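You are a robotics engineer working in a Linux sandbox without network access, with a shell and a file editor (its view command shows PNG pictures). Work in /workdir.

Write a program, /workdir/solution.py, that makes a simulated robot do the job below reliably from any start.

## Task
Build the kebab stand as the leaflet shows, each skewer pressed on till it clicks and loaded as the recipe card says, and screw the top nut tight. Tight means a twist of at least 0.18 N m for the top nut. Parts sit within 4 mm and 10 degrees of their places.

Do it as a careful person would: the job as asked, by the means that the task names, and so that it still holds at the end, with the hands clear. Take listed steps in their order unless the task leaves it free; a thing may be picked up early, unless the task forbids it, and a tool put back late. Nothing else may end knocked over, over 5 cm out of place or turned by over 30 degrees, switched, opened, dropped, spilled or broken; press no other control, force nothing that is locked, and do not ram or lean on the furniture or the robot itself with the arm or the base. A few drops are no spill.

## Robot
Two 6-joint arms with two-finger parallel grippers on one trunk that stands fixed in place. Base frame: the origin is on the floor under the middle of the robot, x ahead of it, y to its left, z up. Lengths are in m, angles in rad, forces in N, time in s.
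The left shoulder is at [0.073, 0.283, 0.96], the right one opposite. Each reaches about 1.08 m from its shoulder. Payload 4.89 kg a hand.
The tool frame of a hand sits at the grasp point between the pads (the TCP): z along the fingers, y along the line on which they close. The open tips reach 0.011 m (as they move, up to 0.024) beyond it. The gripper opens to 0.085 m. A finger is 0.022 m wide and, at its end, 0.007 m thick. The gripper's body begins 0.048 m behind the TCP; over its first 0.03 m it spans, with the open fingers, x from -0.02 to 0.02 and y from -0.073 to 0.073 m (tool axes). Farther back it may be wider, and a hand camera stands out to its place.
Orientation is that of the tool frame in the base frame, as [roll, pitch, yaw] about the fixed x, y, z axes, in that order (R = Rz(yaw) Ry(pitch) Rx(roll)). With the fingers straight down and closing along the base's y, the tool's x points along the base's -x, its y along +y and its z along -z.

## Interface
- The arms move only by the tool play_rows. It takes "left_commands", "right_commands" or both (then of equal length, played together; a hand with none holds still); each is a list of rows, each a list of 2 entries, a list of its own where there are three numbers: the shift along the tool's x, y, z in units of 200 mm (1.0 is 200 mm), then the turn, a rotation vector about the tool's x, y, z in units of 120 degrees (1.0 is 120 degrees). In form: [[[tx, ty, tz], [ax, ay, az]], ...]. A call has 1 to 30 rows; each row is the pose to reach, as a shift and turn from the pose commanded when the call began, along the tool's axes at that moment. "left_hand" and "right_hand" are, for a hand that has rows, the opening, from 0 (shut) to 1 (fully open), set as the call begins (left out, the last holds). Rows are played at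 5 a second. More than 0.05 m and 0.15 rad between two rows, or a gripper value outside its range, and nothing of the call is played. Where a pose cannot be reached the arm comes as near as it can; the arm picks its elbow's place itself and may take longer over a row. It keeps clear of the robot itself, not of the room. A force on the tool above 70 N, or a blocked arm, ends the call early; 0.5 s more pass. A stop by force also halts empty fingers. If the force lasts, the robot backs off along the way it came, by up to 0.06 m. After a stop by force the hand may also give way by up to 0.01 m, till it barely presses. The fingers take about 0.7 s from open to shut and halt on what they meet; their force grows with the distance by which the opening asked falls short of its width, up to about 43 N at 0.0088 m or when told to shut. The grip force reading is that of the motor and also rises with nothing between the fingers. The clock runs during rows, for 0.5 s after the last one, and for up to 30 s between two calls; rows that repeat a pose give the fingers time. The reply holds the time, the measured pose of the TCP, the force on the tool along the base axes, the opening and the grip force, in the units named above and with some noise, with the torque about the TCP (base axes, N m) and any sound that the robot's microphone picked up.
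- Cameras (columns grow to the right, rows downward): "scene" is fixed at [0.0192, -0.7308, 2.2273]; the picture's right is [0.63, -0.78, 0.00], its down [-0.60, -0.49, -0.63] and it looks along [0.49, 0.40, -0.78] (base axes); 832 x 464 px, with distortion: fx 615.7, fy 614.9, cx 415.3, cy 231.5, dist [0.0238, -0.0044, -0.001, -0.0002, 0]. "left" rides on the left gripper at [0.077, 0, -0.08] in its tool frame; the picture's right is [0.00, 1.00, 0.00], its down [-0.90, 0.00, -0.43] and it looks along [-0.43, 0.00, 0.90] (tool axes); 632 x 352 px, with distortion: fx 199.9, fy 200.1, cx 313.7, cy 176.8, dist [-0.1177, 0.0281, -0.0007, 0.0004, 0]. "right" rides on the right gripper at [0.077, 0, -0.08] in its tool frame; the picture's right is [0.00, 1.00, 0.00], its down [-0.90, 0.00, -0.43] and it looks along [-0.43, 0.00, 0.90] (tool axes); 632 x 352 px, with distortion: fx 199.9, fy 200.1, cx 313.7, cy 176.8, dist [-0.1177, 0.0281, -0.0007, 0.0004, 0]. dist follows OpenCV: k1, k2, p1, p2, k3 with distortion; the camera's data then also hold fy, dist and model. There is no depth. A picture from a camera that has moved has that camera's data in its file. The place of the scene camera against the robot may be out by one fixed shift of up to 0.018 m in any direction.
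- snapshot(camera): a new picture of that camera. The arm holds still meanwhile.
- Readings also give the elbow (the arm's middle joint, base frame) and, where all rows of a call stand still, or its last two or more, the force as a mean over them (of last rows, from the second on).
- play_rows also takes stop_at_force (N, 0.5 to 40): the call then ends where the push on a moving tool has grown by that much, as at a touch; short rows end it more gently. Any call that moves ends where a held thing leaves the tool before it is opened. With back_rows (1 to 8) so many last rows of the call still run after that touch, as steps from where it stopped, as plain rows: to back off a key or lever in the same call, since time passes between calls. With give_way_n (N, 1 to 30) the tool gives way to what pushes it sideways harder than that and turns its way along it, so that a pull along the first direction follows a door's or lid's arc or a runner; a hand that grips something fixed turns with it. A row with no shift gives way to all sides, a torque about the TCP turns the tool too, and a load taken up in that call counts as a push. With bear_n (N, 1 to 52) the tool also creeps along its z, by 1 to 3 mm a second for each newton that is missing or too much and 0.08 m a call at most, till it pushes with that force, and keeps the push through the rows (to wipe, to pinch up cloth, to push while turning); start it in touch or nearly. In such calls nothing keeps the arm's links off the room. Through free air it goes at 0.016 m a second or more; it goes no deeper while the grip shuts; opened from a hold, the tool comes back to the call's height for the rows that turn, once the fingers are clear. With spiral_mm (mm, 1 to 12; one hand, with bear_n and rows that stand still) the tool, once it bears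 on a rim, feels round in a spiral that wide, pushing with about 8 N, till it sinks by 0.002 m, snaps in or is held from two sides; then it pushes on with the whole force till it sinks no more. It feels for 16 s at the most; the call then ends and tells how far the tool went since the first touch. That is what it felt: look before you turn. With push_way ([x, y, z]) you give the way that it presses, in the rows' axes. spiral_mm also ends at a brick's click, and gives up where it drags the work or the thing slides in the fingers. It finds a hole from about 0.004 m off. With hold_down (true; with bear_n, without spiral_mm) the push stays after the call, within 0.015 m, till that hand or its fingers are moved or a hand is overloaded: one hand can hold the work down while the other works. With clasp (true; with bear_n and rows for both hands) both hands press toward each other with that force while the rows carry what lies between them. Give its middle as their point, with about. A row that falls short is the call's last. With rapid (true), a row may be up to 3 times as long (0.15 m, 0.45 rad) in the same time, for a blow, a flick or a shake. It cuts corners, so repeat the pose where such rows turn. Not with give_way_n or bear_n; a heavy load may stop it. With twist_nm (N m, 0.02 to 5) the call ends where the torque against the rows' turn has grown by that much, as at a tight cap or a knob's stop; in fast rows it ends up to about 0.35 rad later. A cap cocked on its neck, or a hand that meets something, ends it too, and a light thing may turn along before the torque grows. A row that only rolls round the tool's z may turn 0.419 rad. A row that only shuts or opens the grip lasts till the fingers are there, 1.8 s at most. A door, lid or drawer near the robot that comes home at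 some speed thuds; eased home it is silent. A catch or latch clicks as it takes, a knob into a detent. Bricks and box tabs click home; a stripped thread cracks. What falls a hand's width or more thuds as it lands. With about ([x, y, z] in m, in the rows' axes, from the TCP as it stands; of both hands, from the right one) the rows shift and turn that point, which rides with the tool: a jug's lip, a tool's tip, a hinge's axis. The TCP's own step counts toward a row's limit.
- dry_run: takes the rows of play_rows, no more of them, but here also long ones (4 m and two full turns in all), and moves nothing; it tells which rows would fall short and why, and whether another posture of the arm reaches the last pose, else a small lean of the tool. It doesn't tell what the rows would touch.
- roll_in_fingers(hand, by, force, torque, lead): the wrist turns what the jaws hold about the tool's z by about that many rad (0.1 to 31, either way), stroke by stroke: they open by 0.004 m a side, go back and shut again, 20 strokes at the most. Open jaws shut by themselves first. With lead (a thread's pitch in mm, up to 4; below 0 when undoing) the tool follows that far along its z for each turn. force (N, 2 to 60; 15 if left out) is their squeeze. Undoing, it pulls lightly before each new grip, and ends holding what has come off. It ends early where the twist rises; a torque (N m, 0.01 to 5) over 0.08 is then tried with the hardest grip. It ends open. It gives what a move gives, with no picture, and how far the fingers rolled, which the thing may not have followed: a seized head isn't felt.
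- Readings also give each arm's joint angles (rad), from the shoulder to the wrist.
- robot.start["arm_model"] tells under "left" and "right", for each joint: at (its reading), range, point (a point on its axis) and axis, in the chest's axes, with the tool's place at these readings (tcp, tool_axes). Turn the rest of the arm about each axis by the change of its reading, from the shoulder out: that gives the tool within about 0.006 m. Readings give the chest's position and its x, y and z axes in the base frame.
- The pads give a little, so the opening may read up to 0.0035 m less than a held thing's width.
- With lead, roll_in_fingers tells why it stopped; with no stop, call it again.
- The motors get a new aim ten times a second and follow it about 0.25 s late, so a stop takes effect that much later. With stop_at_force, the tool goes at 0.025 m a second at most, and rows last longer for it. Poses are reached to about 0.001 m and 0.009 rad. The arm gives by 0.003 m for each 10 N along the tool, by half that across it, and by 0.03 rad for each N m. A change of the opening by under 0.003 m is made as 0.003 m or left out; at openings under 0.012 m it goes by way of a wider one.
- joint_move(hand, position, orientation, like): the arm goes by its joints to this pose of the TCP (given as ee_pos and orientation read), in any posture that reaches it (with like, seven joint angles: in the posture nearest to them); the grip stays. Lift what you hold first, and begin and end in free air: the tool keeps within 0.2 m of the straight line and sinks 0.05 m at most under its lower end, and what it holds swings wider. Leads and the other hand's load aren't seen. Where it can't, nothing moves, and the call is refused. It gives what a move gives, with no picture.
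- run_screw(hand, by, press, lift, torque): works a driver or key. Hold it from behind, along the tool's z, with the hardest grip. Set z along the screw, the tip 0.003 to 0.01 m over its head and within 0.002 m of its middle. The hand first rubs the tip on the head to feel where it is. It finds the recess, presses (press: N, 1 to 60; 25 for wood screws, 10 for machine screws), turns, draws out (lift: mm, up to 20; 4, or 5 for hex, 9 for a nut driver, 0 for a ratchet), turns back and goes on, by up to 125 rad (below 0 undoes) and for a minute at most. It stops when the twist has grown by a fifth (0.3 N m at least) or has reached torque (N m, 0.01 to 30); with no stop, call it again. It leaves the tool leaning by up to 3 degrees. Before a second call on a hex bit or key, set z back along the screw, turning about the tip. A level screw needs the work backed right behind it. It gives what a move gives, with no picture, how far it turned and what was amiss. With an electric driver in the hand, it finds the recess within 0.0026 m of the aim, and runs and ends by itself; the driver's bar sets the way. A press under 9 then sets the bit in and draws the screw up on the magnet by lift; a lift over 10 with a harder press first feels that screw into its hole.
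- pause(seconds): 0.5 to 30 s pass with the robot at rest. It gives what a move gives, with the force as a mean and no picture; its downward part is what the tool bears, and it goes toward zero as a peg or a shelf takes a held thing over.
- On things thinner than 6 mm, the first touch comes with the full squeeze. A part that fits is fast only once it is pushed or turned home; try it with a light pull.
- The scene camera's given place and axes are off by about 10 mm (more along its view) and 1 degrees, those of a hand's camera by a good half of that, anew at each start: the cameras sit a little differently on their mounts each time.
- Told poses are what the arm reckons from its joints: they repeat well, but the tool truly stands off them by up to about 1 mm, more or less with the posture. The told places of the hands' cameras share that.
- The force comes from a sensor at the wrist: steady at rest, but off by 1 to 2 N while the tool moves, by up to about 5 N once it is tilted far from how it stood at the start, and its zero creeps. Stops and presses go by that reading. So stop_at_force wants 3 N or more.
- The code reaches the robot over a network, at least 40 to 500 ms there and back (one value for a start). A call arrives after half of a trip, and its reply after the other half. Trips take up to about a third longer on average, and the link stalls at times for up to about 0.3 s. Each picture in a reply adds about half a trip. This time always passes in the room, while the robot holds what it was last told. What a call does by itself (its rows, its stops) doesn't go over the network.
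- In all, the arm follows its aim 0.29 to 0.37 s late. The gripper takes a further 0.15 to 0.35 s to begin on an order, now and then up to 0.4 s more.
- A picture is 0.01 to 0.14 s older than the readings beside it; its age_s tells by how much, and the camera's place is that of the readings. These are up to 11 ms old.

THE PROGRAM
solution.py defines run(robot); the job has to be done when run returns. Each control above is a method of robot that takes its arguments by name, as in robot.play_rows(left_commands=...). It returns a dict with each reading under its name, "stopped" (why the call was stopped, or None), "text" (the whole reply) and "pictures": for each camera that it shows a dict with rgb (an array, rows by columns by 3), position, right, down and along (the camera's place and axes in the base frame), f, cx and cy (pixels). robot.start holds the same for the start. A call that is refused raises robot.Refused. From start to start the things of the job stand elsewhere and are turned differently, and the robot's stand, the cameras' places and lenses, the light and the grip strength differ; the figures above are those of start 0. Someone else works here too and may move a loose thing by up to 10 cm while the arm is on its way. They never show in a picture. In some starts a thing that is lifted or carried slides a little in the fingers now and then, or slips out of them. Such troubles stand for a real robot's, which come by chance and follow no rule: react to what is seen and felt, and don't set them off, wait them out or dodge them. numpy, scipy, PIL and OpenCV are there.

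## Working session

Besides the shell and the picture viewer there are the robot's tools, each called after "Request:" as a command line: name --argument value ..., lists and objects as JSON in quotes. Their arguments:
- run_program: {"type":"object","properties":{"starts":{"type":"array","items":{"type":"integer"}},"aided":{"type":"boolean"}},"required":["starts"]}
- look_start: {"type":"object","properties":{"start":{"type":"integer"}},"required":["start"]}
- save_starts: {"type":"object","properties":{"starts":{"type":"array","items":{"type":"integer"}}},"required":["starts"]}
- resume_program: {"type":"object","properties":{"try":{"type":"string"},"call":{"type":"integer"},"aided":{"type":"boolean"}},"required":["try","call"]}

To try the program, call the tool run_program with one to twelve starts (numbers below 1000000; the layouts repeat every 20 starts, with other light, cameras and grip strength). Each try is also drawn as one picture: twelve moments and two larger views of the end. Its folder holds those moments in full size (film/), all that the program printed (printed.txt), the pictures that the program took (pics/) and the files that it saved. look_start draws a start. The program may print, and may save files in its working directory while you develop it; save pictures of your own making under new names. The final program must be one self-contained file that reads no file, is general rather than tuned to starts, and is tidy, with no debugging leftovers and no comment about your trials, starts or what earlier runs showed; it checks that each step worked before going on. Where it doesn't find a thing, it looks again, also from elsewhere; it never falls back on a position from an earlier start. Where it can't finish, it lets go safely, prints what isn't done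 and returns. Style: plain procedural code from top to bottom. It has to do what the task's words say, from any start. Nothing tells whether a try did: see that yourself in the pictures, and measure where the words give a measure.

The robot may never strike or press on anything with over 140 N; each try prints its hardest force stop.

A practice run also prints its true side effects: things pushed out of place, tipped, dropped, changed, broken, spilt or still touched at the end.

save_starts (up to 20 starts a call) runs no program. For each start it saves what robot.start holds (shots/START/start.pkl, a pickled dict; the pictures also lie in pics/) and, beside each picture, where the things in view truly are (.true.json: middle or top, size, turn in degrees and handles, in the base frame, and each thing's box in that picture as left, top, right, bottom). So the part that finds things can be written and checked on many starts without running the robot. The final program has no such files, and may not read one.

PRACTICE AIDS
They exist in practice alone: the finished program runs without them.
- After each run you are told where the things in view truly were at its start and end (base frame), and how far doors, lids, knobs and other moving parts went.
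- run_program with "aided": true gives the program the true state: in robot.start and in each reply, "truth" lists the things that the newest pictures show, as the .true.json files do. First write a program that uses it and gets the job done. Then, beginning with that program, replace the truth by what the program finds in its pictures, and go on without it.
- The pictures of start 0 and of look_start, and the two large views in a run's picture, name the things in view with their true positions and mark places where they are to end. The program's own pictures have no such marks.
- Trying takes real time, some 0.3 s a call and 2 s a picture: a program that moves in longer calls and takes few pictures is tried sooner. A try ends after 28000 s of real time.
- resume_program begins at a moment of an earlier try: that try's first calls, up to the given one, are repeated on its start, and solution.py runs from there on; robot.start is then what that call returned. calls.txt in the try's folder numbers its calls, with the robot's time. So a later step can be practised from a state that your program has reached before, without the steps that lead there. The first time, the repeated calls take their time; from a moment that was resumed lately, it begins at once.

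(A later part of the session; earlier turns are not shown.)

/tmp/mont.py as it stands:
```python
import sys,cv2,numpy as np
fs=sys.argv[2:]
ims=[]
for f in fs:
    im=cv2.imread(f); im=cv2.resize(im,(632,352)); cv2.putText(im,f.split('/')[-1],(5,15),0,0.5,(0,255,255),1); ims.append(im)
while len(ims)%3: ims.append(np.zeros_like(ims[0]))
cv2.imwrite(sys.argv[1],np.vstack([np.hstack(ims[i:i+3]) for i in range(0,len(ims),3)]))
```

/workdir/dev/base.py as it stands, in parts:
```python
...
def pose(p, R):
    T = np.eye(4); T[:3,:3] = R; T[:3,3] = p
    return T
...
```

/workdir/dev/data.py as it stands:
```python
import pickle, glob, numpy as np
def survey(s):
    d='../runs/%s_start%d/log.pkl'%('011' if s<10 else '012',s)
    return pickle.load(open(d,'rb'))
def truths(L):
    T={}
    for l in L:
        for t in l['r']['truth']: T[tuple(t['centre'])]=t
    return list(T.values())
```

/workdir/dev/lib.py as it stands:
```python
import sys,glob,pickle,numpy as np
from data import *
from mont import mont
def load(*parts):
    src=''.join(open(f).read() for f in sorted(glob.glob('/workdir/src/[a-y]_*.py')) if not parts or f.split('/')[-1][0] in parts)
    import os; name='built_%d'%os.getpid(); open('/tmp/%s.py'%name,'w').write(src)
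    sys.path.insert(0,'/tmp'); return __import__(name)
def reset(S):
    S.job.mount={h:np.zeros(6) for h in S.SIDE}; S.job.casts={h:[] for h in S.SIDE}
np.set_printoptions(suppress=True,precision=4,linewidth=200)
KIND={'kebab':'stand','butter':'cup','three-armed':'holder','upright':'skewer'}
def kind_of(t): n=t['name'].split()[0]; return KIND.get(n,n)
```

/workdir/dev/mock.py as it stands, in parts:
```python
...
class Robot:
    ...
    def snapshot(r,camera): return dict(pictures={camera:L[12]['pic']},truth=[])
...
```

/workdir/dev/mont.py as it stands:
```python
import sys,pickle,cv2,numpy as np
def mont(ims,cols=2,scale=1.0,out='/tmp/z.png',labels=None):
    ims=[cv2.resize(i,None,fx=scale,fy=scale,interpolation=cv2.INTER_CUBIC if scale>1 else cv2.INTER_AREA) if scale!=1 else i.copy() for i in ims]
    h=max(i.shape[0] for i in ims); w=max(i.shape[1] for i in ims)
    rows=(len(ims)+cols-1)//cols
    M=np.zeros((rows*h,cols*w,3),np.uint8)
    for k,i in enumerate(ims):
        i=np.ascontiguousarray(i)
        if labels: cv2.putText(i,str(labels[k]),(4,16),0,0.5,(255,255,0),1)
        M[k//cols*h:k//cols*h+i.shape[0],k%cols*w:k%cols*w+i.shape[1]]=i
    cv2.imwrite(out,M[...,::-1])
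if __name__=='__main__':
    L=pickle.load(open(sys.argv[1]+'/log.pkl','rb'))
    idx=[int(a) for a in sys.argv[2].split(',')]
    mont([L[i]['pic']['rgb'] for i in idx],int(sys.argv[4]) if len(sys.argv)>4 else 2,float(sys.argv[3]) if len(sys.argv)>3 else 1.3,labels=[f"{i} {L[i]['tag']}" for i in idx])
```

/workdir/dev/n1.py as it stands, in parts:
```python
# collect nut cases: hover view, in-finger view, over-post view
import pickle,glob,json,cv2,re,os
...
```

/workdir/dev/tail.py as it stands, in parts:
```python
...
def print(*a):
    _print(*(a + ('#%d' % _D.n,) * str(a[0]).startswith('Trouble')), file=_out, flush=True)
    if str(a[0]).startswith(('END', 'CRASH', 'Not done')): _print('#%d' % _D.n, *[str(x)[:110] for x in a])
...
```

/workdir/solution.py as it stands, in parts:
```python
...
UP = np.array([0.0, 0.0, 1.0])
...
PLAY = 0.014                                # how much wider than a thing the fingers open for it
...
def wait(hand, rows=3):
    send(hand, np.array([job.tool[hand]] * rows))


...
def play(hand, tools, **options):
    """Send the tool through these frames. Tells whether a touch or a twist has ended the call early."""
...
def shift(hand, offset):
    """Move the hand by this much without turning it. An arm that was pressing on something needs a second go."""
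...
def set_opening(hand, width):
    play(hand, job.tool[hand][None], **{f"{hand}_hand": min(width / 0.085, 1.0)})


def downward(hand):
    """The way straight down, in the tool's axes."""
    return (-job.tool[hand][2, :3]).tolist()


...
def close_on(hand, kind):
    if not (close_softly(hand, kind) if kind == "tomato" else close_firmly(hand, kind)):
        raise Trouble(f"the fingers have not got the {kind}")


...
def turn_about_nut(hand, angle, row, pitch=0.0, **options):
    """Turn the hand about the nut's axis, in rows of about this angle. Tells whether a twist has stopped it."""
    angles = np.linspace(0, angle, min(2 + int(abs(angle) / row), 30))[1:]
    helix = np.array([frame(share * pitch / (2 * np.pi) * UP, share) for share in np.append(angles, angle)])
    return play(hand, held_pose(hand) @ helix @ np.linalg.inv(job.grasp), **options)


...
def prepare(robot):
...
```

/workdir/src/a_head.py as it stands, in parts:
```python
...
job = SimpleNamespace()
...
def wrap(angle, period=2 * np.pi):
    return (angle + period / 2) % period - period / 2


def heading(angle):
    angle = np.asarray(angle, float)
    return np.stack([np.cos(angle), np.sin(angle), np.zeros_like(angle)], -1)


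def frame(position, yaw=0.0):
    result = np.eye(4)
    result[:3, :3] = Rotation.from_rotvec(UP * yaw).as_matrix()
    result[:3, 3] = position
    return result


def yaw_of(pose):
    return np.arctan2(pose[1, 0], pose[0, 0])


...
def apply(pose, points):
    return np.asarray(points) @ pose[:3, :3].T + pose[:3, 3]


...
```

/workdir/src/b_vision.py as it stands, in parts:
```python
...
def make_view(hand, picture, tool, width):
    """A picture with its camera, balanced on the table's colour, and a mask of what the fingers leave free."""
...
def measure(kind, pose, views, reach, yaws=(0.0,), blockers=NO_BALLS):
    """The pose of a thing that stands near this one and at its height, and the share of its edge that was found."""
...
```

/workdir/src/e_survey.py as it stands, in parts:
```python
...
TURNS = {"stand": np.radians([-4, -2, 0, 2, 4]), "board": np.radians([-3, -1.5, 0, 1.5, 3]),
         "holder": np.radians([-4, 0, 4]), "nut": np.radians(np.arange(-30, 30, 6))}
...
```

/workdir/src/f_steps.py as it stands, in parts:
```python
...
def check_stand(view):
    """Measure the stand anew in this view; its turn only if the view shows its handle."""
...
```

View /tmp/z.png

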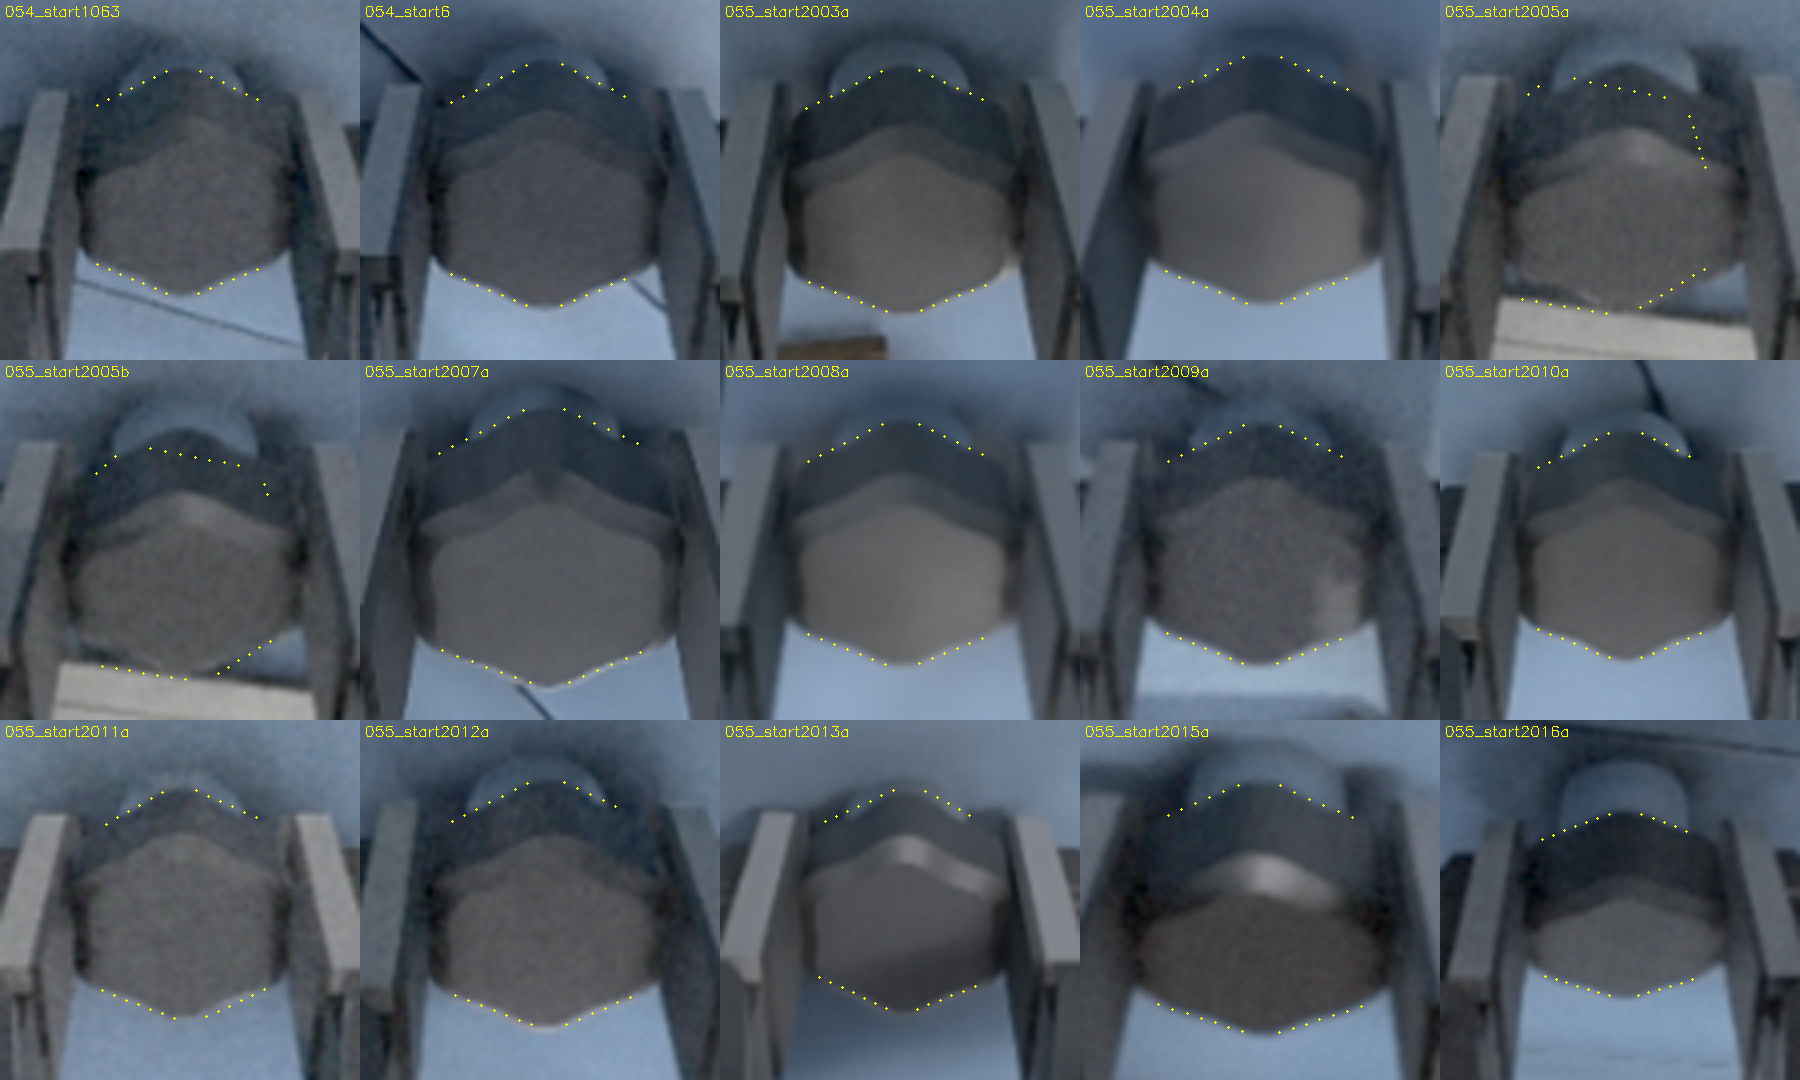

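```bash
cd /workdir/dev; cat > n3.py <<'E'
import pickle,cv2
from lib import *
S=load()
cases=pickle.load(open('/tmp/nuts.pk','rb'))
rng=np.random.default_rng(0)
for c in cases:
    vs=[]
    for d in c['ds']: vars(S.job).update(d['job']); vs.append(S.make_view(d['hand'],d['pic'],d['tool'],d['width']))
    T=vs[1].tool; tilt=np.arctan2(-T[2,0],-T[2,2]); yaw=np.arctan2(-T[0,1],T[1,1])
    p=S.apply(T,[0,0,0.015]); nominal=S.frame([*p[:2],0.74],yaw+np.pi/2)
    def E(q): e=(q-nominal)[:3,3]; return (np.array([e@S.heading(yaw),e@S.heading(yaw+np.pi/2)])*1000).round(1)
    out=[]
    for reach,turns in ((0.004,S.TURNS['nut']),(0.004,(0.,)),(0.0015,(0.,))):
        q,sh=S.measure('nut',nominal,[vs[1]],reach,turns); out.append((E(q),sh))
    hv=[S.measure('nut',S.frame([*rng.uniform(-.003,.003,2),0])@nominal@S.frame(0,rng.uniform(-.3,.3)),[vs[0]],0.008,S.TURNS['nut']) for _ in range(4)]
    hm=max(abs(E(h[0])).max() for h in hv); hy=max(abs(np.degrees(S.wrap(S.yaw_of(h[0])-yaw-np.pi/2,np.pi/3))) for h in hv)
    if max(abs(o[0]).max() for o in out)>1.0 or hm>0.9 or hy>4 or min(h[1] for h in hv)<0.6: print(c['name'],' | '.join('%s q%.2f'%o for o in out),'hover %.1f %.1fdeg q%.2f'%(hm,hy,min(h[1] for h in hv)))
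E
python3 n3.py; cd ..; for d in runs/054_* runs/052_*; do awk '/FIT_NUT/{f=1} f&&/held nut in bring/{g=1;n=0} g&&/stop=/{n++} /SCREW_TIGHT/{if(g)printf "%d ",n; g=0}' $d/log.txt; done
```

```text
026_start14 [-0.4  1.1] q0.77 | [-0.4  1. ] q0.84 | [-0.5  0.8] q0.81 hover 0.2 0.3deg q1.00
034_start1014 [-0.4  1.1] q0.68 | [-0.3  1.2] q0.65 | [-0.3  1.1] q0.67 hover 0.4 0.1deg q0.94
040_start1044 [-1.1  0.8] q0.72 | [-1.1  0.8] q0.72 | [-1.1  0.8] q0.72 hover 0.4 0.5deg q0.99
052_start1045 [-0.7  1.9] q0.60 | [-0.7  1.9] q0.60 | [-0.7  1.9] q0.60 hover 0.2 0.1deg q0.81
055_start2004a [-1.1  0.6] q0.97 | [-1.1  0.6] q0.97 | [-1.1  0.6] q0.98 hover 1.0 0.2deg q0.99
055_start2005a [ 2.  -3.9] q0.35 | [ 2.5 -3.1] q0.38 | [0.2 0.5] q0.50 hover 0.1 0.7deg q0.84
055_start2005b [ 3.6 -1.6] q0.45 | [0.8 0.2] q0.54 | [0.7 0.5] q0.64 hover 0.3 0.0deg q0.89
055_start2013a [-1.1  0.9] q0.57 | [-1.1  0.9] q0.57 | [-0.7  1.5] q0.59 hover 0.5 0.3deg q0.95
1 1 1 1 1 1 1 1 1 5 1 1 1 1 3 1 3 1 1 5 1 1 
```

```bash
cd /workdir/dev; cat > n4.py <<'E'
import pickle,re
from lib import *
S=load()
cases=pickle.load(open('/tmp/nuts.pk','rb')); A=[]
for c in cases:
    if c['name'].startswith('055'): continue
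    vs=[]
    for d in c['ds']: vars(S.job).update(d['job']); vs.append(S.make_view(d['hand'],d['pic'],d['tool'],d['width']))
    try: S.check_stand(vs[2]); log=open('../runs/%s/log.txt'%c['name']).read()
    except Exception as e: continue
    seg=log[log.rfind('held nut in bring'):]; seg=seg[:seg.find('SCREW_TIGHT')]
    L=[l for l in seg.split('\n') if 'stop=' in l]
    if not L: continue
    pos=np.array(re.search(r'\[([^\]]*)\]',L[-1]).group(1).split(),float)
    T=vs[2].tool.copy(); T[:3,3]=pos; yaw=np.arctan2(-T[0,1],T[1,1]); H=np.array([S.heading(yaw),S.heading(yaw+np.pi/2)])
    T1=vs[1].tool; p=S.apply(T1,[0,0,0.015]); gn=np.linalg.inv(T1)@S.frame([*p[:2],0.74])
    post=S.job.stand.pose[:3,3]
    e1=H@((T@S.job.grasp)[:3,3]-post)*1000; e0=H@((T@gn)[:3,3]-post)*1000
    print(c['name'],len(L),'in-finger',e1.round(1),'nominal',e0.round(1)); A.append([*e1,*e0])
print(np.mean(A,0),np.std(A,0))
E
python3 n4.py
```

```text
026_start0 3 in-finger [0.9 0.8] nominal [0.7 0.8]
026_start11 1 in-finger [0.5 0.1] nominal [ 0.9 -0.2]
026_start12 1 in-finger [1.1 0.2] nominal [ 0.9 -0.2]
026_start13 1 in-finger [-0.2 -0.2] nominal [ 0.6 -0.9]
026_start14 5 in-finger [-0.3  1.8] nominal [0.1 0.7]
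026_start15 1 in-finger [0.9 0.1] nominal [0.6 0.1]
026_start2 1 in-finger [-0.  -0.4] nominal [ 0.9 -0.5]
026_start5 1 in-finger [-0.7 -0.2] nominal [-0.4 -0.1]
026_start6 1 in-finger [0.6 0.4] nominal [0.8 0.1]
026_start9 1 in-finger [-0.2 -0.5] nominal [ 0.2 -0.5]
034_start1004 1 in-finger [ 1.  -0.1] nominal [ 1.  -0.4]
034_start1006 1 in-finger [0.7 0.8] nominal [1.5 0.2]
034_start1014 1 in-finger [0.2 0.4] nominal [ 0.6 -0.7]
034_start1019 1 in-finger [0.2 0.1] nominal [0.3 0.1]
034_start1027 1 in-finger [-0.   0.1] nominal [ 0.4 -0. ]
034_start1036 1 in-finger [1.  0.2] nominal [ 0.5 -0. ]
034_start1038 1 in-finger [0.1 0.4] nominal [ 0.3 -0.2]
040_start1040 3 in-finger [1.  0.4] nominal [ 1.1 -0. ]
040_start1041 1 in-finger [ 0.7 -0.1] nominal [ 0.7 -0.5]
040_start1042 1 in-finger [0.3 0.4] nominal [0.4 0. ]
040_start1043 5 in-finger [-0.2  1.5] nominal [-0.1  0.5]
040_start1044 1 in-finger [0.3 0.7] nominal [ 1.4 -0.1]
040_start1046 1 in-finger [0.7 0.2] nominal [ 0.7 -0.1]
040_start1047 1 in-finger [ 0.9 -0.3] nominal [ 1.1 -0.8]
040_start1048 1 in-finger [ 0.5 -0. ] nominal [-0.2  0. ]
040_start1049 1 in-finger [-0.8 -0.3] nominal [-0.1 -0.3]
040_start1050 1 in-finger [-0.5  0.6] nominal [0.2 0.7]
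040_start1051 1 in-finger [ 0.2 -0.2] nominal [ 0.1 -0.5]
052_start0 1 in-finger [1.1 0.7] nominal [1.  0.9]
052_start1004 1 in-finger [ 1. -0.] nominal [ 1.4 -0.5]
052_start1015 3 in-finger [1.  0.9] nominal [0.4 0.4]
052_start1017 1 in-finger [ 0.4 -0.2] nominal [ 0.3 -0.2]
052_start1022 3 in-finger [1.1 0.3] nominal [ 1.  -0.1]
052_start1027 1 in-finger [-0.3  0.5] nominal [0.5 0.4]
052_start1041 1 in-finger [0.9 0. ] nominal [ 0.2 -0.1]
052_start1045 5 in-finger [-1.7  1.3] nominal [-1.  -0.5]
052_start1052 1 in-finger [ 0.4 -0.3] nominal [ 0.1 -0.5]
052_start1053 1 in-finger [-0.1  0.3] nominal [ 0.5 -0. ]
054_start1022 1 in-finger [0.2 0. ] nominal [ 0.3 -0.6]
054_start1054 1 in-finger [0.3 1.1] nominal [0.4 0.2]
054_start1055 1 in-finger [0.5 0.7] nominal [-0.3 -0.1]
054_start1056 1 in-finger [ 0.4 -0.2] nominal [ 0.4 -0.4]
054_start1057 1 in-finger [-0.6 -0.2] nominal [-0.6 -0.9]
054_start1058 1 in-finger [ 0.1 -0.2] nominal [0.9 0.2]
054_start1059 1 in-finger [ 0.3 -0. ] nominal [1.1 0.2]
054_start1060 1 in-finger [0.9 0.7] nominal [0.2 0.4]
054_start1061 1 in-finger [0.6 0.2] nominal [1.  0.2]
054_start1062 5 in-finger [-0.1  1.4] nominal [0.5 0.8]
054_start1063 1 in-finger [-0.   0.5] nominal [0.6 0.1]
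054_start6 1 in-finger [0.4 0.7] nominal [0.5 0.2]
[ 0.3138  0.3066  0.4949 -0.063 ] [0.5848 0.5123 0.5018 0.4341]
```

```bash
cd /workdir; for d in runs/054_*; do grep "twist=0.28" $d/log.txt | tail -1 | cut -c1-230; done; cat runs/0[2-5]*/log.txt | grep -o "STOP .*" | cut -c1-40 | sed 's/[0-9.]\+/N/g' | sort | uniq -c | sort -rn | head -20; grep -n "job.grasp\[1, 3\]\|thing.pose = measure(kind, pose, \[look" src/*.py
```

```text
  #715 t1696 r twist=0.28 bear=12 push= [ 0.8411 -0.07    0.9336] F [0.3, 1.2, 0.5] Tz -0.19 w 0.0339 37.3 STOP  the torque grew by the amount asked;  
  #591 t1392 r twist=0.28 bear=12 push= [0.7402 0.0305 0.9329] F [-1.4, 1.0, 0.7] Tz -0.07 w 0.0336 36.5 STOP  the torque grew by the amount asked;  
  #700 t1431 r twist=0.28 bear=12 push= [ 0.9169 -0.1728  0.9348] F [-0.1, -0.6, 2.2] Tz -0.18 w 0.0336 37.0 STOP  the torque grew by the amount asked;  
  #853 t1987 r twist=0.28 bear=12 push= [0.8417 0.0293 0.932 ] F [-0.6, 0.5, 0.9] Tz -0.03 w 0.0333 33.3 STOP  the torque grew by the amount asked;  
  #678 t1531 r twist=0.28 bear=12 push= [ 0.8584 -0.02    0.9346] F [0.3, 0.5, 1.6] Tz -0.07 w 0.0339 31.7 STOP  the torque grew by the amount asked;  
  #661 t1408 r twist=0.28 bear=12 push= [ 0.8396 -0.1192  0.9331] F [1.2, 0.2, 1.1] Tz -0.06 w 0.0335 39.0 STOP  the torque grew by the amount asked;  
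  #634 t1517 r twist=0.28 bear=12 push= [0.8088 0.0147 0.933 ] F [-1.8, 1.1, 0.6] Tz -0.07 w 0.0334 34.0 STOP  the torque grew by the amount asked;  
  #670 t1485 r twist=0.28 bear=12 push= [0.8481 0.0002 0.9322] F [0.0, 0.4, 2.7] Tz -0.19 w 0.0336 44.2 STOP  the torque grew by the amount asked;  
  #691 t1444 r twist=0.28 bear=12 push= [ 0.7849 -0.1118  0.9329] F [-0.2, 0.7, 0.3] Tz -0.17 w 0.0331 40.2 STOP  the torque grew by the amount asked;  
  #702 t1617 r twist=0.28 bear=12 push= [ 0.8402 -0.0719  0.9327] F [-0.6, -0.3, 1.7] Tz -0.07 w 0.0335 36.0 STOP  the torque grew by the amount asked;  
  #683 t1589 r twist=0.28 bear=12 push= [ 0.7262 -0.1727  0.933 ] F [-0.9, -0.8, 1.6] Tz -0.02 w 0.0338 29.2 STOP  the torque grew by the amount asked;  
  #579 t1218 r twist=0.28 bear=12 push= [ 0.74   -0.0709  0.9336] F [0.0, 1.0, 2.0] Tz -0.01 w 0.0336 31.5 STOP  the torque grew by the amount asked;  
    929 STOP  the force on the tool changed by a
    166 STOP  the held thing left the tool; the 
    108 STOP  the torque grew by the amount aske
src/f_steps.py:67:    thing.pose = measure(kind, pose, [look(hand)], 0.004, turns, obstacles(thing))[0]
src/f_steps.py:338:    job.grasp[1, 3] = 0.0       # the fingers hold it midway between them
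```

```bash
cd /workdir; cat > dev/probe2.py <<'E'


def run(robot):
    prepare(robot)
    hand = "right"
    print(robot.start["stopped"], job.pose[hand].round(4), robot.start["right_ft_torque"])
    T = job.tool[hand]
    p = apply(T, [0, 0, 0.015]) - 0.017 * UP
    job.grasp = np.linalg.inv(T) @ frame(p)
    set_opening(hand, 0.033 + PLAY); wait(hand)
    robot.snapshot(camera=hand)
    close_on(hand, "nut")
    press = dict(bear_n=20, push_way=downward(hand), hold_down=True)
    play(hand, np.array([job.tool[hand]] * 6), **press)
    y0 = job.pose[hand][3]
    print("zero", job.reply["right_ft_torque"], job.reply["right_wrist_force"])
    for k in range(14):
        s = turn_about_nut(hand, -0.008, 0.008, **press)
        print("%.1f deg" % np.degrees(job.pose[hand][3] - y0), job.reply["right_ft_torque"][2], job.reply["right_wrist_force"], job.pose[hand][2].round(4), s)
        if abs(job.reply["right_ft_torque"][2]) > 0.4: break
    set_opening(hand, 0.033 + PLAY); wait(hand)
    shift(hand, 0.05 * UP)
    robot.snapshot(camera=hand)
E
cat dev/solution_055.py dev/probe2.py > solution.py
```

```text
(no output)
```

Request:
resume_program --try "055_start2005" --call 813

```text
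start 2005: the program ran to its end; ended at 1838 s after 24 calls; force stops 0; side effects: none; picture: runs/058_start2005/film.png
truly, at the start (base frame, m): kebab stand middle [0.84, -0.05, 0.826], turned -90.0 degrees; corn wheel middle [0.851, 0.111, 0.757], turned -7.0 degrees; onion round middle [0.982, -0.03, 0.748], turned -92.0 degrees; courgette round middle [1.03, 0.152, 0.749], turned 87.0 degrees; tomato chunk middle [0.935, 0.153, 0.759], turned 71.0 degrees; courgette round middle [0.694, 0.354, 0.757], turned 56.0 degrees; tomato chunk middle [0.795, 0.391, 0.759], turned 76.0 degrees; corn wheel middle [0.685, 0.263, 0.76], turned 87.0 degrees; onion round middle [0.681, 0.06, 0.748], turned 88.0 degrees; onion round middle [0.874, 0.36, 0.756], turned -43.0 degrees; courgette round middle [0.871, 0.225, 0.757], turned 123.0 degrees; tomato chunk middle [0.703, 0.139, 0.759], turned -36.0 degrees; corn wheel middle [0.991, 0.473, 0.753], turned 92.0 degrees; three-armed holder middle [0.851, -0.274, 0.749], turned 104.0 degrees; butter cup middle [0.809, -0.444, 0.751], turned -95.0 degrees; upright skewer middle [0.715, -0.233, 0.811], turned -91.0 degrees
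truly, at the end (base frame, m): kebab stand middle [0.841, -0.047, 0.826], turned -91.0 degrees; corn wheel middle [0.814, -0.064, 0.822], turned -9.0 degrees; onion round middle [0.815, -0.063, 0.844], turned -77.0 degrees; courgette round middle [0.818, 0.029, 0.821], turned 51.0 degrees; tomato chunk middle [0.816, 0.028, 0.841], turned 69.0 degrees; courgette round middle [0.814, -0.062, 0.778], turned 59.0 degrees; tomato chunk middle [0.813, -0.062, 0.798], turned 75.0 degrees; corn wheel middle [0.894, -0.02, 0.839], turned 84.0 degrees; onion round middle [0.893, -0.02, 0.777], turned 88.0 degrees; onion round middle [0.816, 0.029, 0.803], turned -49.0 degrees; courgette round middle [0.893, -0.02, 0.795], turned 122.0 degrees; tomato chunk middle [0.893, -0.019, 0.815], turned -38.0 degrees; corn wheel middle [0.816, 0.029, 0.781], turned 50.0 degrees; three-armed holder middle [0.835, -0.03, 0.869], turned 149.0 degrees; butter cup middle [0.842, -0.018, 0.889], turned -97.0 degrees; upright skewer middle [0.815, -0.062, 0.816], turned -93.0 degrees
stopped in row 21 (right hand): the torque grew by the amount asked; the commanded pose is now the measured one [ 0.8387 -0.0196  0.9363  0.7014  0.091 ] [-0.05, 0.08, -0.24]
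zero [-0.07, 0.25, -0.01] [-2.1, -0.7, 20.5]
-0.1 deg 0.2 [-3.3, -1.2, 19.7] 0.9363 False
-0.3 deg 0.2 [-3.5, -1.2, 20.2] 0.9363 False
-0.9 deg 0.26 [-3.3, -1.1, 20.1] 0.9363 False
-1.4 deg 0.26 [-3.4, -1.2, 20.0] 0.9363 False
-1.8 deg 0.19 [-2.0, -0.7, 20.2] 0.9363 False
-2.3 deg 0.27 [-3.1, -1.3, 20.1] 0.9363 False
-2.6 deg 0.17 [-3.1, -1.2, 20.1] 0.9363 False
-3.0 deg 0.26 [-3.2, -1.4, 20.3] 0.9363 False
-3.7 deg 0.26 [-3.2, -1.2, 20.1] 0.9363 False
-3.9 deg 0.16 [-3.2, -1.0, 20.2] 0.9363 False
-4.5 deg 0.23 [-2.0, -1.2, 19.9] 0.9362 False
-5.0 deg 0.29 [-2.6, -1.4, 20.2] 0.9362 False
-5.3 deg 0.17 [-2.7, -1.1, 20.0] 0.9362 False
-5.8 deg 0.26 [-3.0, -1.2, 19.8] 0.9362 False
```

```bash
cd /workdir; cp dev/solution_055.py solution.py; awk '/SCREW_TIGHT/{f=1} f' runs/054_start1055/log.txt | cut -c1-170 | grep -v "hand=" | tail -22; for d in runs/054_*; do grep "twist=\|bear=12" $d/log.txt | tail -4 | awk '{for(i=1;i<=NF;i++) if($i=="Tz") printf "%s %s %s | ",$2,$4,$(i+1)}'; grep -c twist= $d/log.txt; done; ls dev; ls *.md *.txt 2>/dev/null; grep -l "twist" runs/0[0-2]*/printed.txt | head -20
```

```text
  #654 t1295 r twist=0.1 [ 0.9162 -0.1661  0.9361] F [-2.3, -1.7, 1.2] Tz 0.0 w 0.0336 36.9  
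  #658 t1304 r  [ 0.9166 -0.1716  0.9364] F [-1.7, 0.5, 1.6] Tz 0.0 w 0.0336 36.7  
  #659 t1311 r twist=0.1 [ 0.917  -0.1667  0.9361] F [1.1, -3.7, 0.2] Tz 0.02 w 0.0336 36.9  
  #663 t1320 r  [ 0.9163 -0.1725  0.9361] F [-0.6, -0.2, 2.5] Tz 0.02 w 0.0333 37.0  
  #664 t1325 r twist=0.1 [ 0.916  -0.1668  0.9355] F [3.6, -1.6, 0.2] Tz 0.03 w 0.0333 36.7  
  #668 t1335 r  [ 0.9168 -0.1721  0.9362] F [-0.2, -1.7, 0.6] Tz -0.01 w 0.0339 36.5  
  #669 t1340 r twist=0.1 [ 0.9161 -0.1685  0.9357] F [-0.1, -5.1, 0.7] Tz 0.01 w 0.0339 36.3  
  #673 t1350 r  [ 0.9165 -0.1718  0.9353] F [-0.5, -1.1, 1.3] Tz 0.0 w 0.0336 36.8  
  #674 t1356 r twist=0.1 [ 0.9154 -0.1674  0.9349] F [-1.5, -3.3, 1.5] Tz 0.01 w 0.0336 36.9  
  #678 t1366 r  [ 0.9162 -0.1719  0.9354] F [-3.9, -0.6, 0.9] Tz -0.02 w 0.0333 36.4  
  #679 t1373 r twist=0.1 [ 0.916  -0.1676  0.9352] F [3.2, -2.9, 0.9] Tz 0.0 w 0.0333 36.6  
  #683 t1382 r  [ 0.9161 -0.172   0.9353] F [0.2, -1.3, 0.7] Tz -0.03 w 0.0339 36.8  
  #684 t1389 r twist=0.1 [ 0.9166 -0.1682  0.9349] F [1.3, -6.1, 2.9] Tz 0.01 w 0.0339 37.1  
  #688 t1400 r  [ 0.9163 -0.1717  0.9347] F [-1.1, 0.4, 2.0] Tz 0.03 w 0.0336 37.0  
  #689 t1405 r twist=0.1 [ 0.9158 -0.1688  0.9341] F [0.3, -4.7, 1.4] Tz 0.0 w 0.0336 36.6  
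  #693 t1414 r  [ 0.916  -0.1719  0.9341] F [-1.1, 0.1, 1.2] Tz 0.02 w 0.0336 36.7  
  #694 t1417 r twist=0.1 [ 0.9151 -0.1708  0.9342] F [-0.3, -2.1, 1.1] Tz -0.13 w 0.0336 37.0 STOP  the torque grew by the amount asked;  
  #698 t1424 r  [ 0.9171 -0.1727  0.9347] F [-2.1, 1.5, 2.8] Tz 0.02 w 0.0336 37.1  
  #699 t1426 r bear=12 push= [ 0.9172 -0.1728  0.9347] F [-4.5, 0.8, 11.7] Tz 0.03 w 0.0336 36.5  
  #700 t1431 r twist=0.28 bear=12 push= [ 0.9169 -0.1728  0.9348] F [-0.1, -0.6, 2.2] Tz -0.18 w 0.0336 37.0 STOP  the torque grew by the amount asked;  
#702 real 2226 BACK_OFF 
END real 2231 ALL IN PLACE
t1663 twist=0.1 0.05 | t1678 twist=0.1 -0.09 | t1689 bear=12 0.04 | t1696 twist=0.28 -0.19 | 19
t1356 twist=0.1 0.04 | t1372 twist=0.1 -0.08 | t1384 bear=12 0.01 | t1392 twist=0.28 -0.07 | 19
t1405 twist=0.1 0.0 | t1417 twist=0.1 -0.13 | t1426 bear=12 0.03 | t1431 twist=0.28 -0.18 | 20
t1958 twist=0.1 0.03 | t1968 twist=0.1 -0.09 | t1979 bear=12 0.01 | t1987 twist=0.28 -0.03 | 37
t1504 twist=0.1 0.05 | t1517 twist=0.1 -0.14 | t1526 bear=12 -0.01 | t1531 twist=0.28 -0.07 | 20
t1376 twist=0.1 0.02 | t1391 twist=0.1 -0.09 | t1402 bear=12 -0.03 | t1408 twist=0.28 -0.06 | 19
t1480 twist=0.1 -0.03 | t1496 twist=0.1 -0.13 | t1510 bear=12 -0.01 | t1517 twist=0.28 -0.07 | 19
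t1459 twist=0.1 0.03 | t1470 twist=0.1 -0.12 | t1478 bear=12 -0.01 | t1485 twist=0.28 -0.19 | 20
t1410 twist=0.1 0.03 | t1425 twist=0.1 -0.08 | t1436 bear=12 0.0 | t1444 twist=0.28 -0.17 | 19
t1582 twist=0.1 0.03 | t1598 twist=0.1 -0.09 | t1610 bear=12 -0.05 | t1617 twist=0.28 -0.07 | 19
t1553 twist=0.1 0.02 | t1569 twist=0.1 -0.09 | t1581 bear=12 0.04 | t1589 twist=0.28 -0.02 | 19
t1187 twist=0.1 -0.03 | t1202 twist=0.1 -0.11 | t1213 bear=12 -0.01 | t1218 twist=0.28 -0.01 | 19
base.py
c1.py
c2.py
c3.py
c4.py
cam.py
card.py
carry.py
ctx.sh
d1.py
d2.py
d3.py
d4.py
d5.py
d6.py
data.py
drop.py
e1.py
e2.py
e3.py
e4.py
e5.py
e6.py
e7.py
e8.py
f1.py
f2.py
f3.py
f4.py
f5.py
f6.py
f7.py
f8.py
f9.py
fallen.py
g1.py
g2.py
g3.py
g4.py
gx.py
h1.py
h2.py
h3.py
h4.py
helpers.py
index.pk
k1.py
k2.py
k3.py
k4.py
lib.py
light.py
m1.py
m2.py
mkset.py
mock.py
mont.py
n1.py
n2.py
n3.py
n4.py
p1.py
p2.py
p3.py
probe1.py
probe2.py
shp.py
solution_055.py
stress.py
tail.py
tops.py
tops2.py
v1.py
v2.py
v3.py
v4.py
v5.py
v6.py
vv.py
x1.py
x2.py
x3.py
x4.py
x5.py
x6.py
x7.py
x8.py
x9.py
zoom.py
runs/010_start10/printed.txt
```

```bash
cd /workdir; grep -n "twist" runs/010_start10/printed.txt | tail -12 | cut -c1-220; grep -l "twist" runs/0[0-2]*/solution.py | cut -d_ -f1 | uniq | tr '\n' ' '; grep -l "crack" runs/*/printed.txt runs/*/log.txt | head
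cat > dev/probe2.py <<'E'


def run(robot):
    prepare(robot)
    hand = "right"
    T = job.tool[hand]
    p = apply(T, [0, 0, 0.015]) - 0.017 * UP
    job.grasp = np.linalg.inv(T) @ frame(p)
    def tz(n=8):
        v = [robot.pause(seconds=0.5)["right_ft_torque"][2] for _ in range(n)]
        return "%.3f (sd %.3f)" % (np.mean(v), np.std(v))
    print("as left", tz())
    set_opening(hand, 0.033 + PLAY); wait(hand)
    print("open", tz(16))
    close_on(hand, "nut")
    press = dict(bear_n=30, push_way=downward(hand), hold_down=True)
    play(hand, np.array([job.tool[hand]] * 6), **press)
    y0 = job.pose[hand][3]
    print("pressed", tz())
    for k in range(16):
        s = turn_about_nut(hand, -(0.02 if k < 2 else 0.07), 0.016, **press)
        print("%.1f deg" % np.degrees(job.pose[hand][3] - y0), job.reply["right_ft_torque"][2], tz(), job.reply["right_wrist_force"], job.width[hand], s, job.reply.get("heard"))
        if k % 5 == 0: robot.snapshot(camera=hand)
    set_opening(hand, 0.033 + PLAY); wait(hand)
    shift(hand, 0.05 * UP)
E
cat dev/solution_055.py dev/probe2.py > solution.py
```

```text
58:    436.9 [0.7886, -0.0181, 0.9385] [3.14, -0.007, 2.859] F [0.5, -0.8, 0.6] T [0.09, 0.08, -0.04] w 0.0504 0.1 ['fingers rolled: 0.157', 'strokes: 2', 'stopped: the twist at the wrist rose to the torque asked for']
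runs/009 runs/013 runs/014 runs/018 runs/020 runs/026 runs/027 runs/028 runs/029 
```

Request:
resume_program --try "055_start2005" --call 813

```text
start 2005: the program ran to its end; ended at 2051 s after 189 calls; force stops 0; side effects: none; picture: runs/059_start2005/film.png
truly, at the start (base frame, m): kebab stand middle [0.84, -0.05, 0.826], turned -90.0 degrees; corn wheel middle [0.851, 0.111, 0.757], turned -7.0 degrees; onion round middle [0.982, -0.03, 0.748], turned -92.0 degrees; courgette round middle [1.03, 0.152, 0.749], turned 87.0 degrees; tomato chunk middle [0.935, 0.153, 0.759], turned 71.0 degrees; courgette round middle [0.694, 0.354, 0.757], turned 56.0 degrees; tomato chunk middle [0.795, 0.391, 0.759], turned 76.0 degrees; corn wheel middle [0.685, 0.263, 0.76], turned 87.0 degrees; onion round middle [0.681, 0.06, 0.748], turned 88.0 degrees; onion round middle [0.874, 0.36, 0.756], turned -43.0 degrees; courgette round middle [0.871, 0.225, 0.757], turned 123.0 degrees; tomato chunk middle [0.703, 0.139, 0.759], turned -36.0 degrees; corn wheel middle [0.991, 0.473, 0.753], turned 92.0 degrees; three-armed holder middle [0.851, -0.274, 0.749], turned 104.0 degrees; butter cup middle [0.809, -0.444, 0.751], turned -95.0 degrees; upright skewer middle [0.715, -0.233, 0.811], turned -91.0 degrees
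truly, at the end (base frame, m): kebab stand middle [0.84, -0.047, 0.826], turned -92.0 degrees; corn wheel middle [0.814, -0.063, 0.822], turned -9.0 degrees; onion round middle [0.814, -0.062, 0.844], turned -78.0 degrees; courgette round middle [0.818, 0.029, 0.821], turned 50.0 degrees; tomato chunk middle [0.816, 0.028, 0.841], turned 68.0 degrees; courgette round middle [0.813, -0.062, 0.778], turned 59.0 degrees; tomato chunk middle [0.812, -0.062, 0.798], turned 75.0 degrees; corn wheel middle [0.893, -0.02, 0.839], turned 84.0 degrees; onion round middle [0.893, -0.02, 0.777], turned 87.0 degrees; onion round middle [0.816, 0.029, 0.803], turned -49.0 degrees; courgette round middle [0.892, -0.02, 0.795], turned 122.0 degrees; tomato chunk middle [0.893, -0.02, 0.815], turned -39.0 degrees; corn wheel middle [0.816, 0.029, 0.781], turned 50.0 degrees; three-armed holder middle [0.835, -0.03, 0.869], turned 148.0 degrees; butter cup middle [0.841, -0.018, 0.889], turned -98.0 degrees; upright skewer middle [0.814, -0.062, 0.816], turned -94.0 degrees
as left -0.062 (sd 0.036)
open -0.010 (sd 0.006)
pressed -0.028 (sd 0.011)
-0.5 deg 0.23 0.036 (sd 0.054) [-4.6, -1.6, 28.8] 0.0333 False None
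-1.6 deg 0.18 0.069 (sd 0.023) [-4.0, -1.6, 29.8] 0.0333 False None
-5.3 deg 0.27 0.065 (sd 0.044) [-3.3, 0.6, 28.9] 0.0333 False None
-9.4 deg 0.3 0.110 (sd 0.040) [-3.4, 0.2, 30.9] 0.0336 False None
-13.3 deg 0.38 0.126 (sd 0.042) [-3.6, -0.4, 29.3] 0.0336 False None
-17.1 deg 0.43 0.131 (sd 0.045) [-3.9, -0.4, 28.9] 0.0336 False None
-21.0 deg 0.44 0.154 (sd 0.047) [-3.5, -0.5, 30.2] 0.0336 False None
-25.2 deg 0.31 0.146 (sd 0.027) [1.6, 2.1, 28.7] 0.0336 False None
-29.3 deg 0.26 0.136 (sd 0.033) [0.8, 2.3, 28.0] 0.0336 False None
-33.6 deg 0.2 0.089 (sd 0.035) [-1.6, 2.7, 29.1] 0.0336 False None
-37.5 deg 0.16 0.070 (sd 0.046) [0.7, 2.7, 28.1] 0.0333 False None
-41.3 deg 0.3 0.148 (sd 0.027) [0.6, 2.4, 27.9] 0.0333 False None
-45.0 deg 0.42 0.176 (sd 0.042) [-1.5, 2.9, 28.9] 0.0333 False None
-49.1 deg 0.41 0.160 (sd 0.036) [1.3, 2.8, 28.3] 0.0336 False None
-53.3 deg 0.35 0.161 (sd 0.033) [1.6, 3.1, 29.2] 0.0336 False None
-57.8 deg 0.16 0.054 (sd 0.017) [-1.2, 0.2, 29.4] 0.0336 False None
```

```bash
cd /workdir; cp dev/solution_055.py solution.py; python3 - <<'E'
import cv2,glob,numpy as np
fs=sorted(glob.glob('runs/058_start2005/pics/*right.png'))+sorted(glob.glob('runs/059_start2005/pics/*right.png'))
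print(fs)
ims=[]
for f in fs:
    im=cv2.imread(f)[130:310,224:404]; im=(255*(im/255.)**0.6).astype(np.uint8)
    c=cv2.resize(im,(450,450),interpolation=cv2.INTER_CUBIC); cv2.putText(c,f[5:],(5,15),0,0.5,(0,255,255),1); ims.append(c)
while len(ims)%4: ims.append(ims[0]*0)
cv2.imwrite('/tmp/m.png',np.vstack([np.hstack(ims[i:i+4]) for i in range(0,len(ims),4)]))
E
```

```text
['runs/058_start2005/pics/880_right.png', 'runs/058_start2005/pics/902_right.png', 'runs/059_start2005/pics/1018_right.png', 'runs/059_start2005/pics/1065_right.png', 'runs/059_start2005/pics/925_right.png', 'runs/059_start2005/pics/972_right.png']
```

View /tmp/m.png

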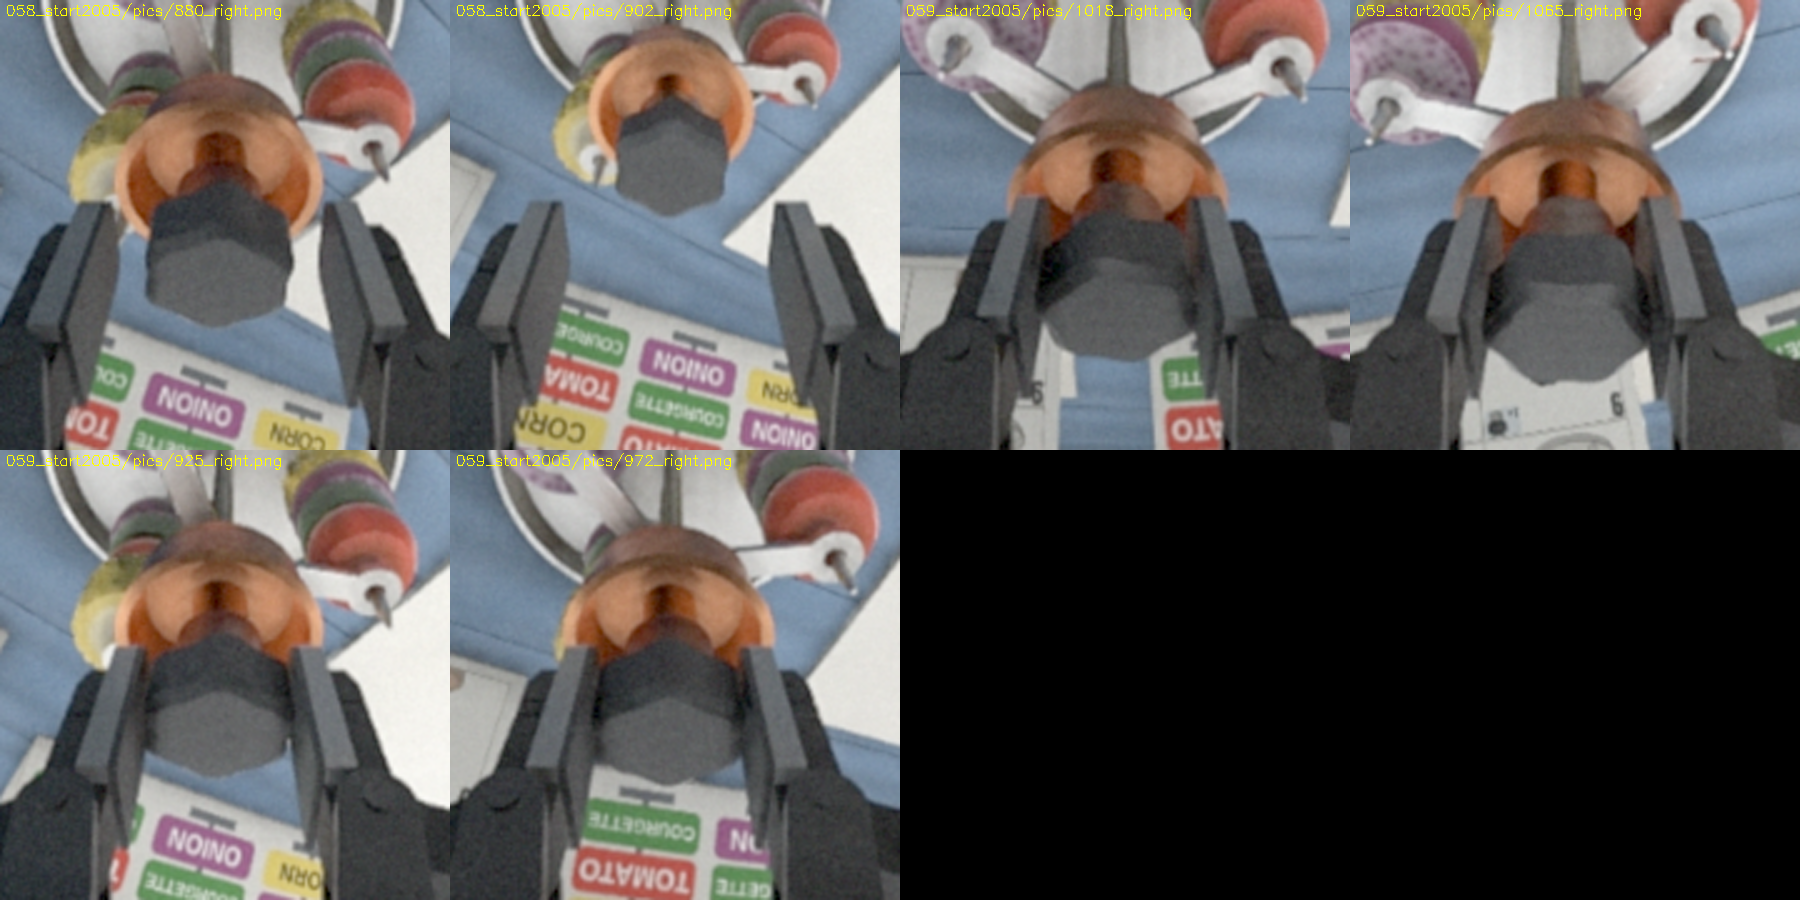

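```bash
cd /workdir; cat > dev/probe2.py <<'E'


def run(robot):
    prepare(robot)
    hand = "right"
    T = job.tool[hand]
    p = apply(T, [0, 0, 0.015]) - 0.017 * UP
    job.grasp = np.linalg.inv(T) @ frame(p)
    def st():
        return [(t["centre"], t["yaw"]) for t in robot.snapshot(camera=hand)["truth"] if t["name"].startswith("kebab")]
    print(st())
    y0 = job.pose[hand][3]
    for k, (f, a) in enumerate([(12, 0.14), (12, 0.1), (12, 0.1), (12, 0.1), (6, 0.1), (2, 0.1)]):
        press = dict(bear_n=f, push_way=downward(hand))
        play(hand, np.array([job.tool[hand]] * 6), **press)
        z = job.reply["right_ft_torque"][2]
        s = turn_about_nut(hand, -a, 0.016, **press)
        print(f, "%.1f deg" % np.degrees(job.pose[hand][3] - y0), z, job.reply["right_ft_torque"][2], job.reply["right_wrist_force"], job.pose[hand][2], s, job.reply.get("heard"), st())
    set_opening(hand, 0.033 + PLAY); wait(hand)
    shift(hand, 0.05 * UP)
E
cat dev/solution_055.py dev/probe2.py > solution.py
```

```text
(no output)
```

Request:
resume_program --try "055_start2005" --call 813 --aided true

```text
start 2005: the program ran to its end; ended at 1838 s after 22 calls; force stops 0; side effects: none; picture: runs/060_start2005/film.png
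truly, at the start (base frame, m): kebab stand middle [0.84, -0.05, 0.826], turned -90.0 degrees; corn wheel middle [0.851, 0.111, 0.757], turned -7.0 degrees; onion round middle [0.982, -0.03, 0.748], turned -92.0 degrees; courgette round middle [1.03, 0.152, 0.749], turned 87.0 degrees; tomato chunk middle [0.935, 0.153, 0.759], turned 71.0 degrees; courgette round middle [0.694, 0.354, 0.757], turned 56.0 degrees; tomato chunk middle [0.795, 0.391, 0.759], turned 76.0 degrees; corn wheel middle [0.685, 0.263, 0.76], turned 87.0 degrees; onion round middle [0.681, 0.06, 0.748], turned 88.0 degrees; onion round middle [0.874, 0.36, 0.756], turned -43.0 degrees; courgette round middle [0.871, 0.225, 0.757], turned 123.0 degrees; tomato chunk middle [0.703, 0.139, 0.759], turned -36.0 degrees; corn wheel middle [0.991, 0.473, 0.753], turned 92.0 degrees; three-armed holder middle [0.851, -0.274, 0.749], turned 104.0 degrees; butter cup middle [0.809, -0.444, 0.751], turned -95.0 degrees; upright skewer middle [0.715, -0.233, 0.811], turned -91.0 degrees
truly, at the end (base frame, m): kebab stand middle [0.836, -0.048, 0.826], turned -101.0 degrees; corn wheel middle [0.807, -0.06, 0.822], turned -19.0 degrees; onion round middle [0.808, -0.059, 0.844], turned -87.0 degrees; courgette round middle [0.826, 0.031, 0.821], turned 41.0 degrees; tomato chunk middle [0.825, 0.03, 0.841], turned 59.0 degrees; courgette round middle [0.807, -0.058, 0.778], turned 49.0 degrees; tomato chunk middle [0.806, -0.058, 0.798], turned 65.0 degrees; corn wheel middle [0.893, -0.03, 0.839], turned 74.0 degrees; onion round middle [0.892, -0.03, 0.777], turned 78.0 degrees; onion round middle [0.825, 0.031, 0.803], turned -59.0 degrees; courgette round middle [0.892, -0.03, 0.795], turned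 112.0 degrees; tomato chunk middle [0.892, -0.03, 0.815], turned -48.0 degrees; corn wheel middle [0.825, 0.031, 0.781], turned 40.0 degrees; three-armed holder middle [0.833, -0.03, 0.869], turned 139.0 degrees; butter cup middle [0.842, -0.02, 0.889], turned -107.0 degrees; upright skewer middle [0.807, -0.058, 0.816], turned -103.0 degrees
[([0.841, -0.048, 0.826], -91.0)]
12 -6.7 deg -0.08 0.33 [-1.1, -0.2, 12.0] 0.9362 False None [([0.841, -0.048, 0.826], -91.0)]
12 -12.4 deg 0.13 0.33 [-3.7, 0.2, 12.1] 0.9361 False None [([0.841, -0.047, 0.826], -91.0)]
12 -17.7 deg 0.14 0.46 [-1.5, 1.4, 12.2] 0.936 False None [([0.841, -0.047, 0.826], -92.0)]
12 -23.4 deg 0.19 0.48 [0.2, 1.8, 11.0] 0.9359 False None [([0.841, -0.047, 0.826], -92.0)]
6 -29.5 deg 0.21 0.36 [1.8, 3.1, 6.3] 0.936 False None [([0.839, -0.048, 0.826], -97.0)]
2 -35.4 deg 0.15 0.4 [0.7, 0.2, 2.2] 0.936 False None [([0.836, -0.048, 0.826], -101.0)]
```

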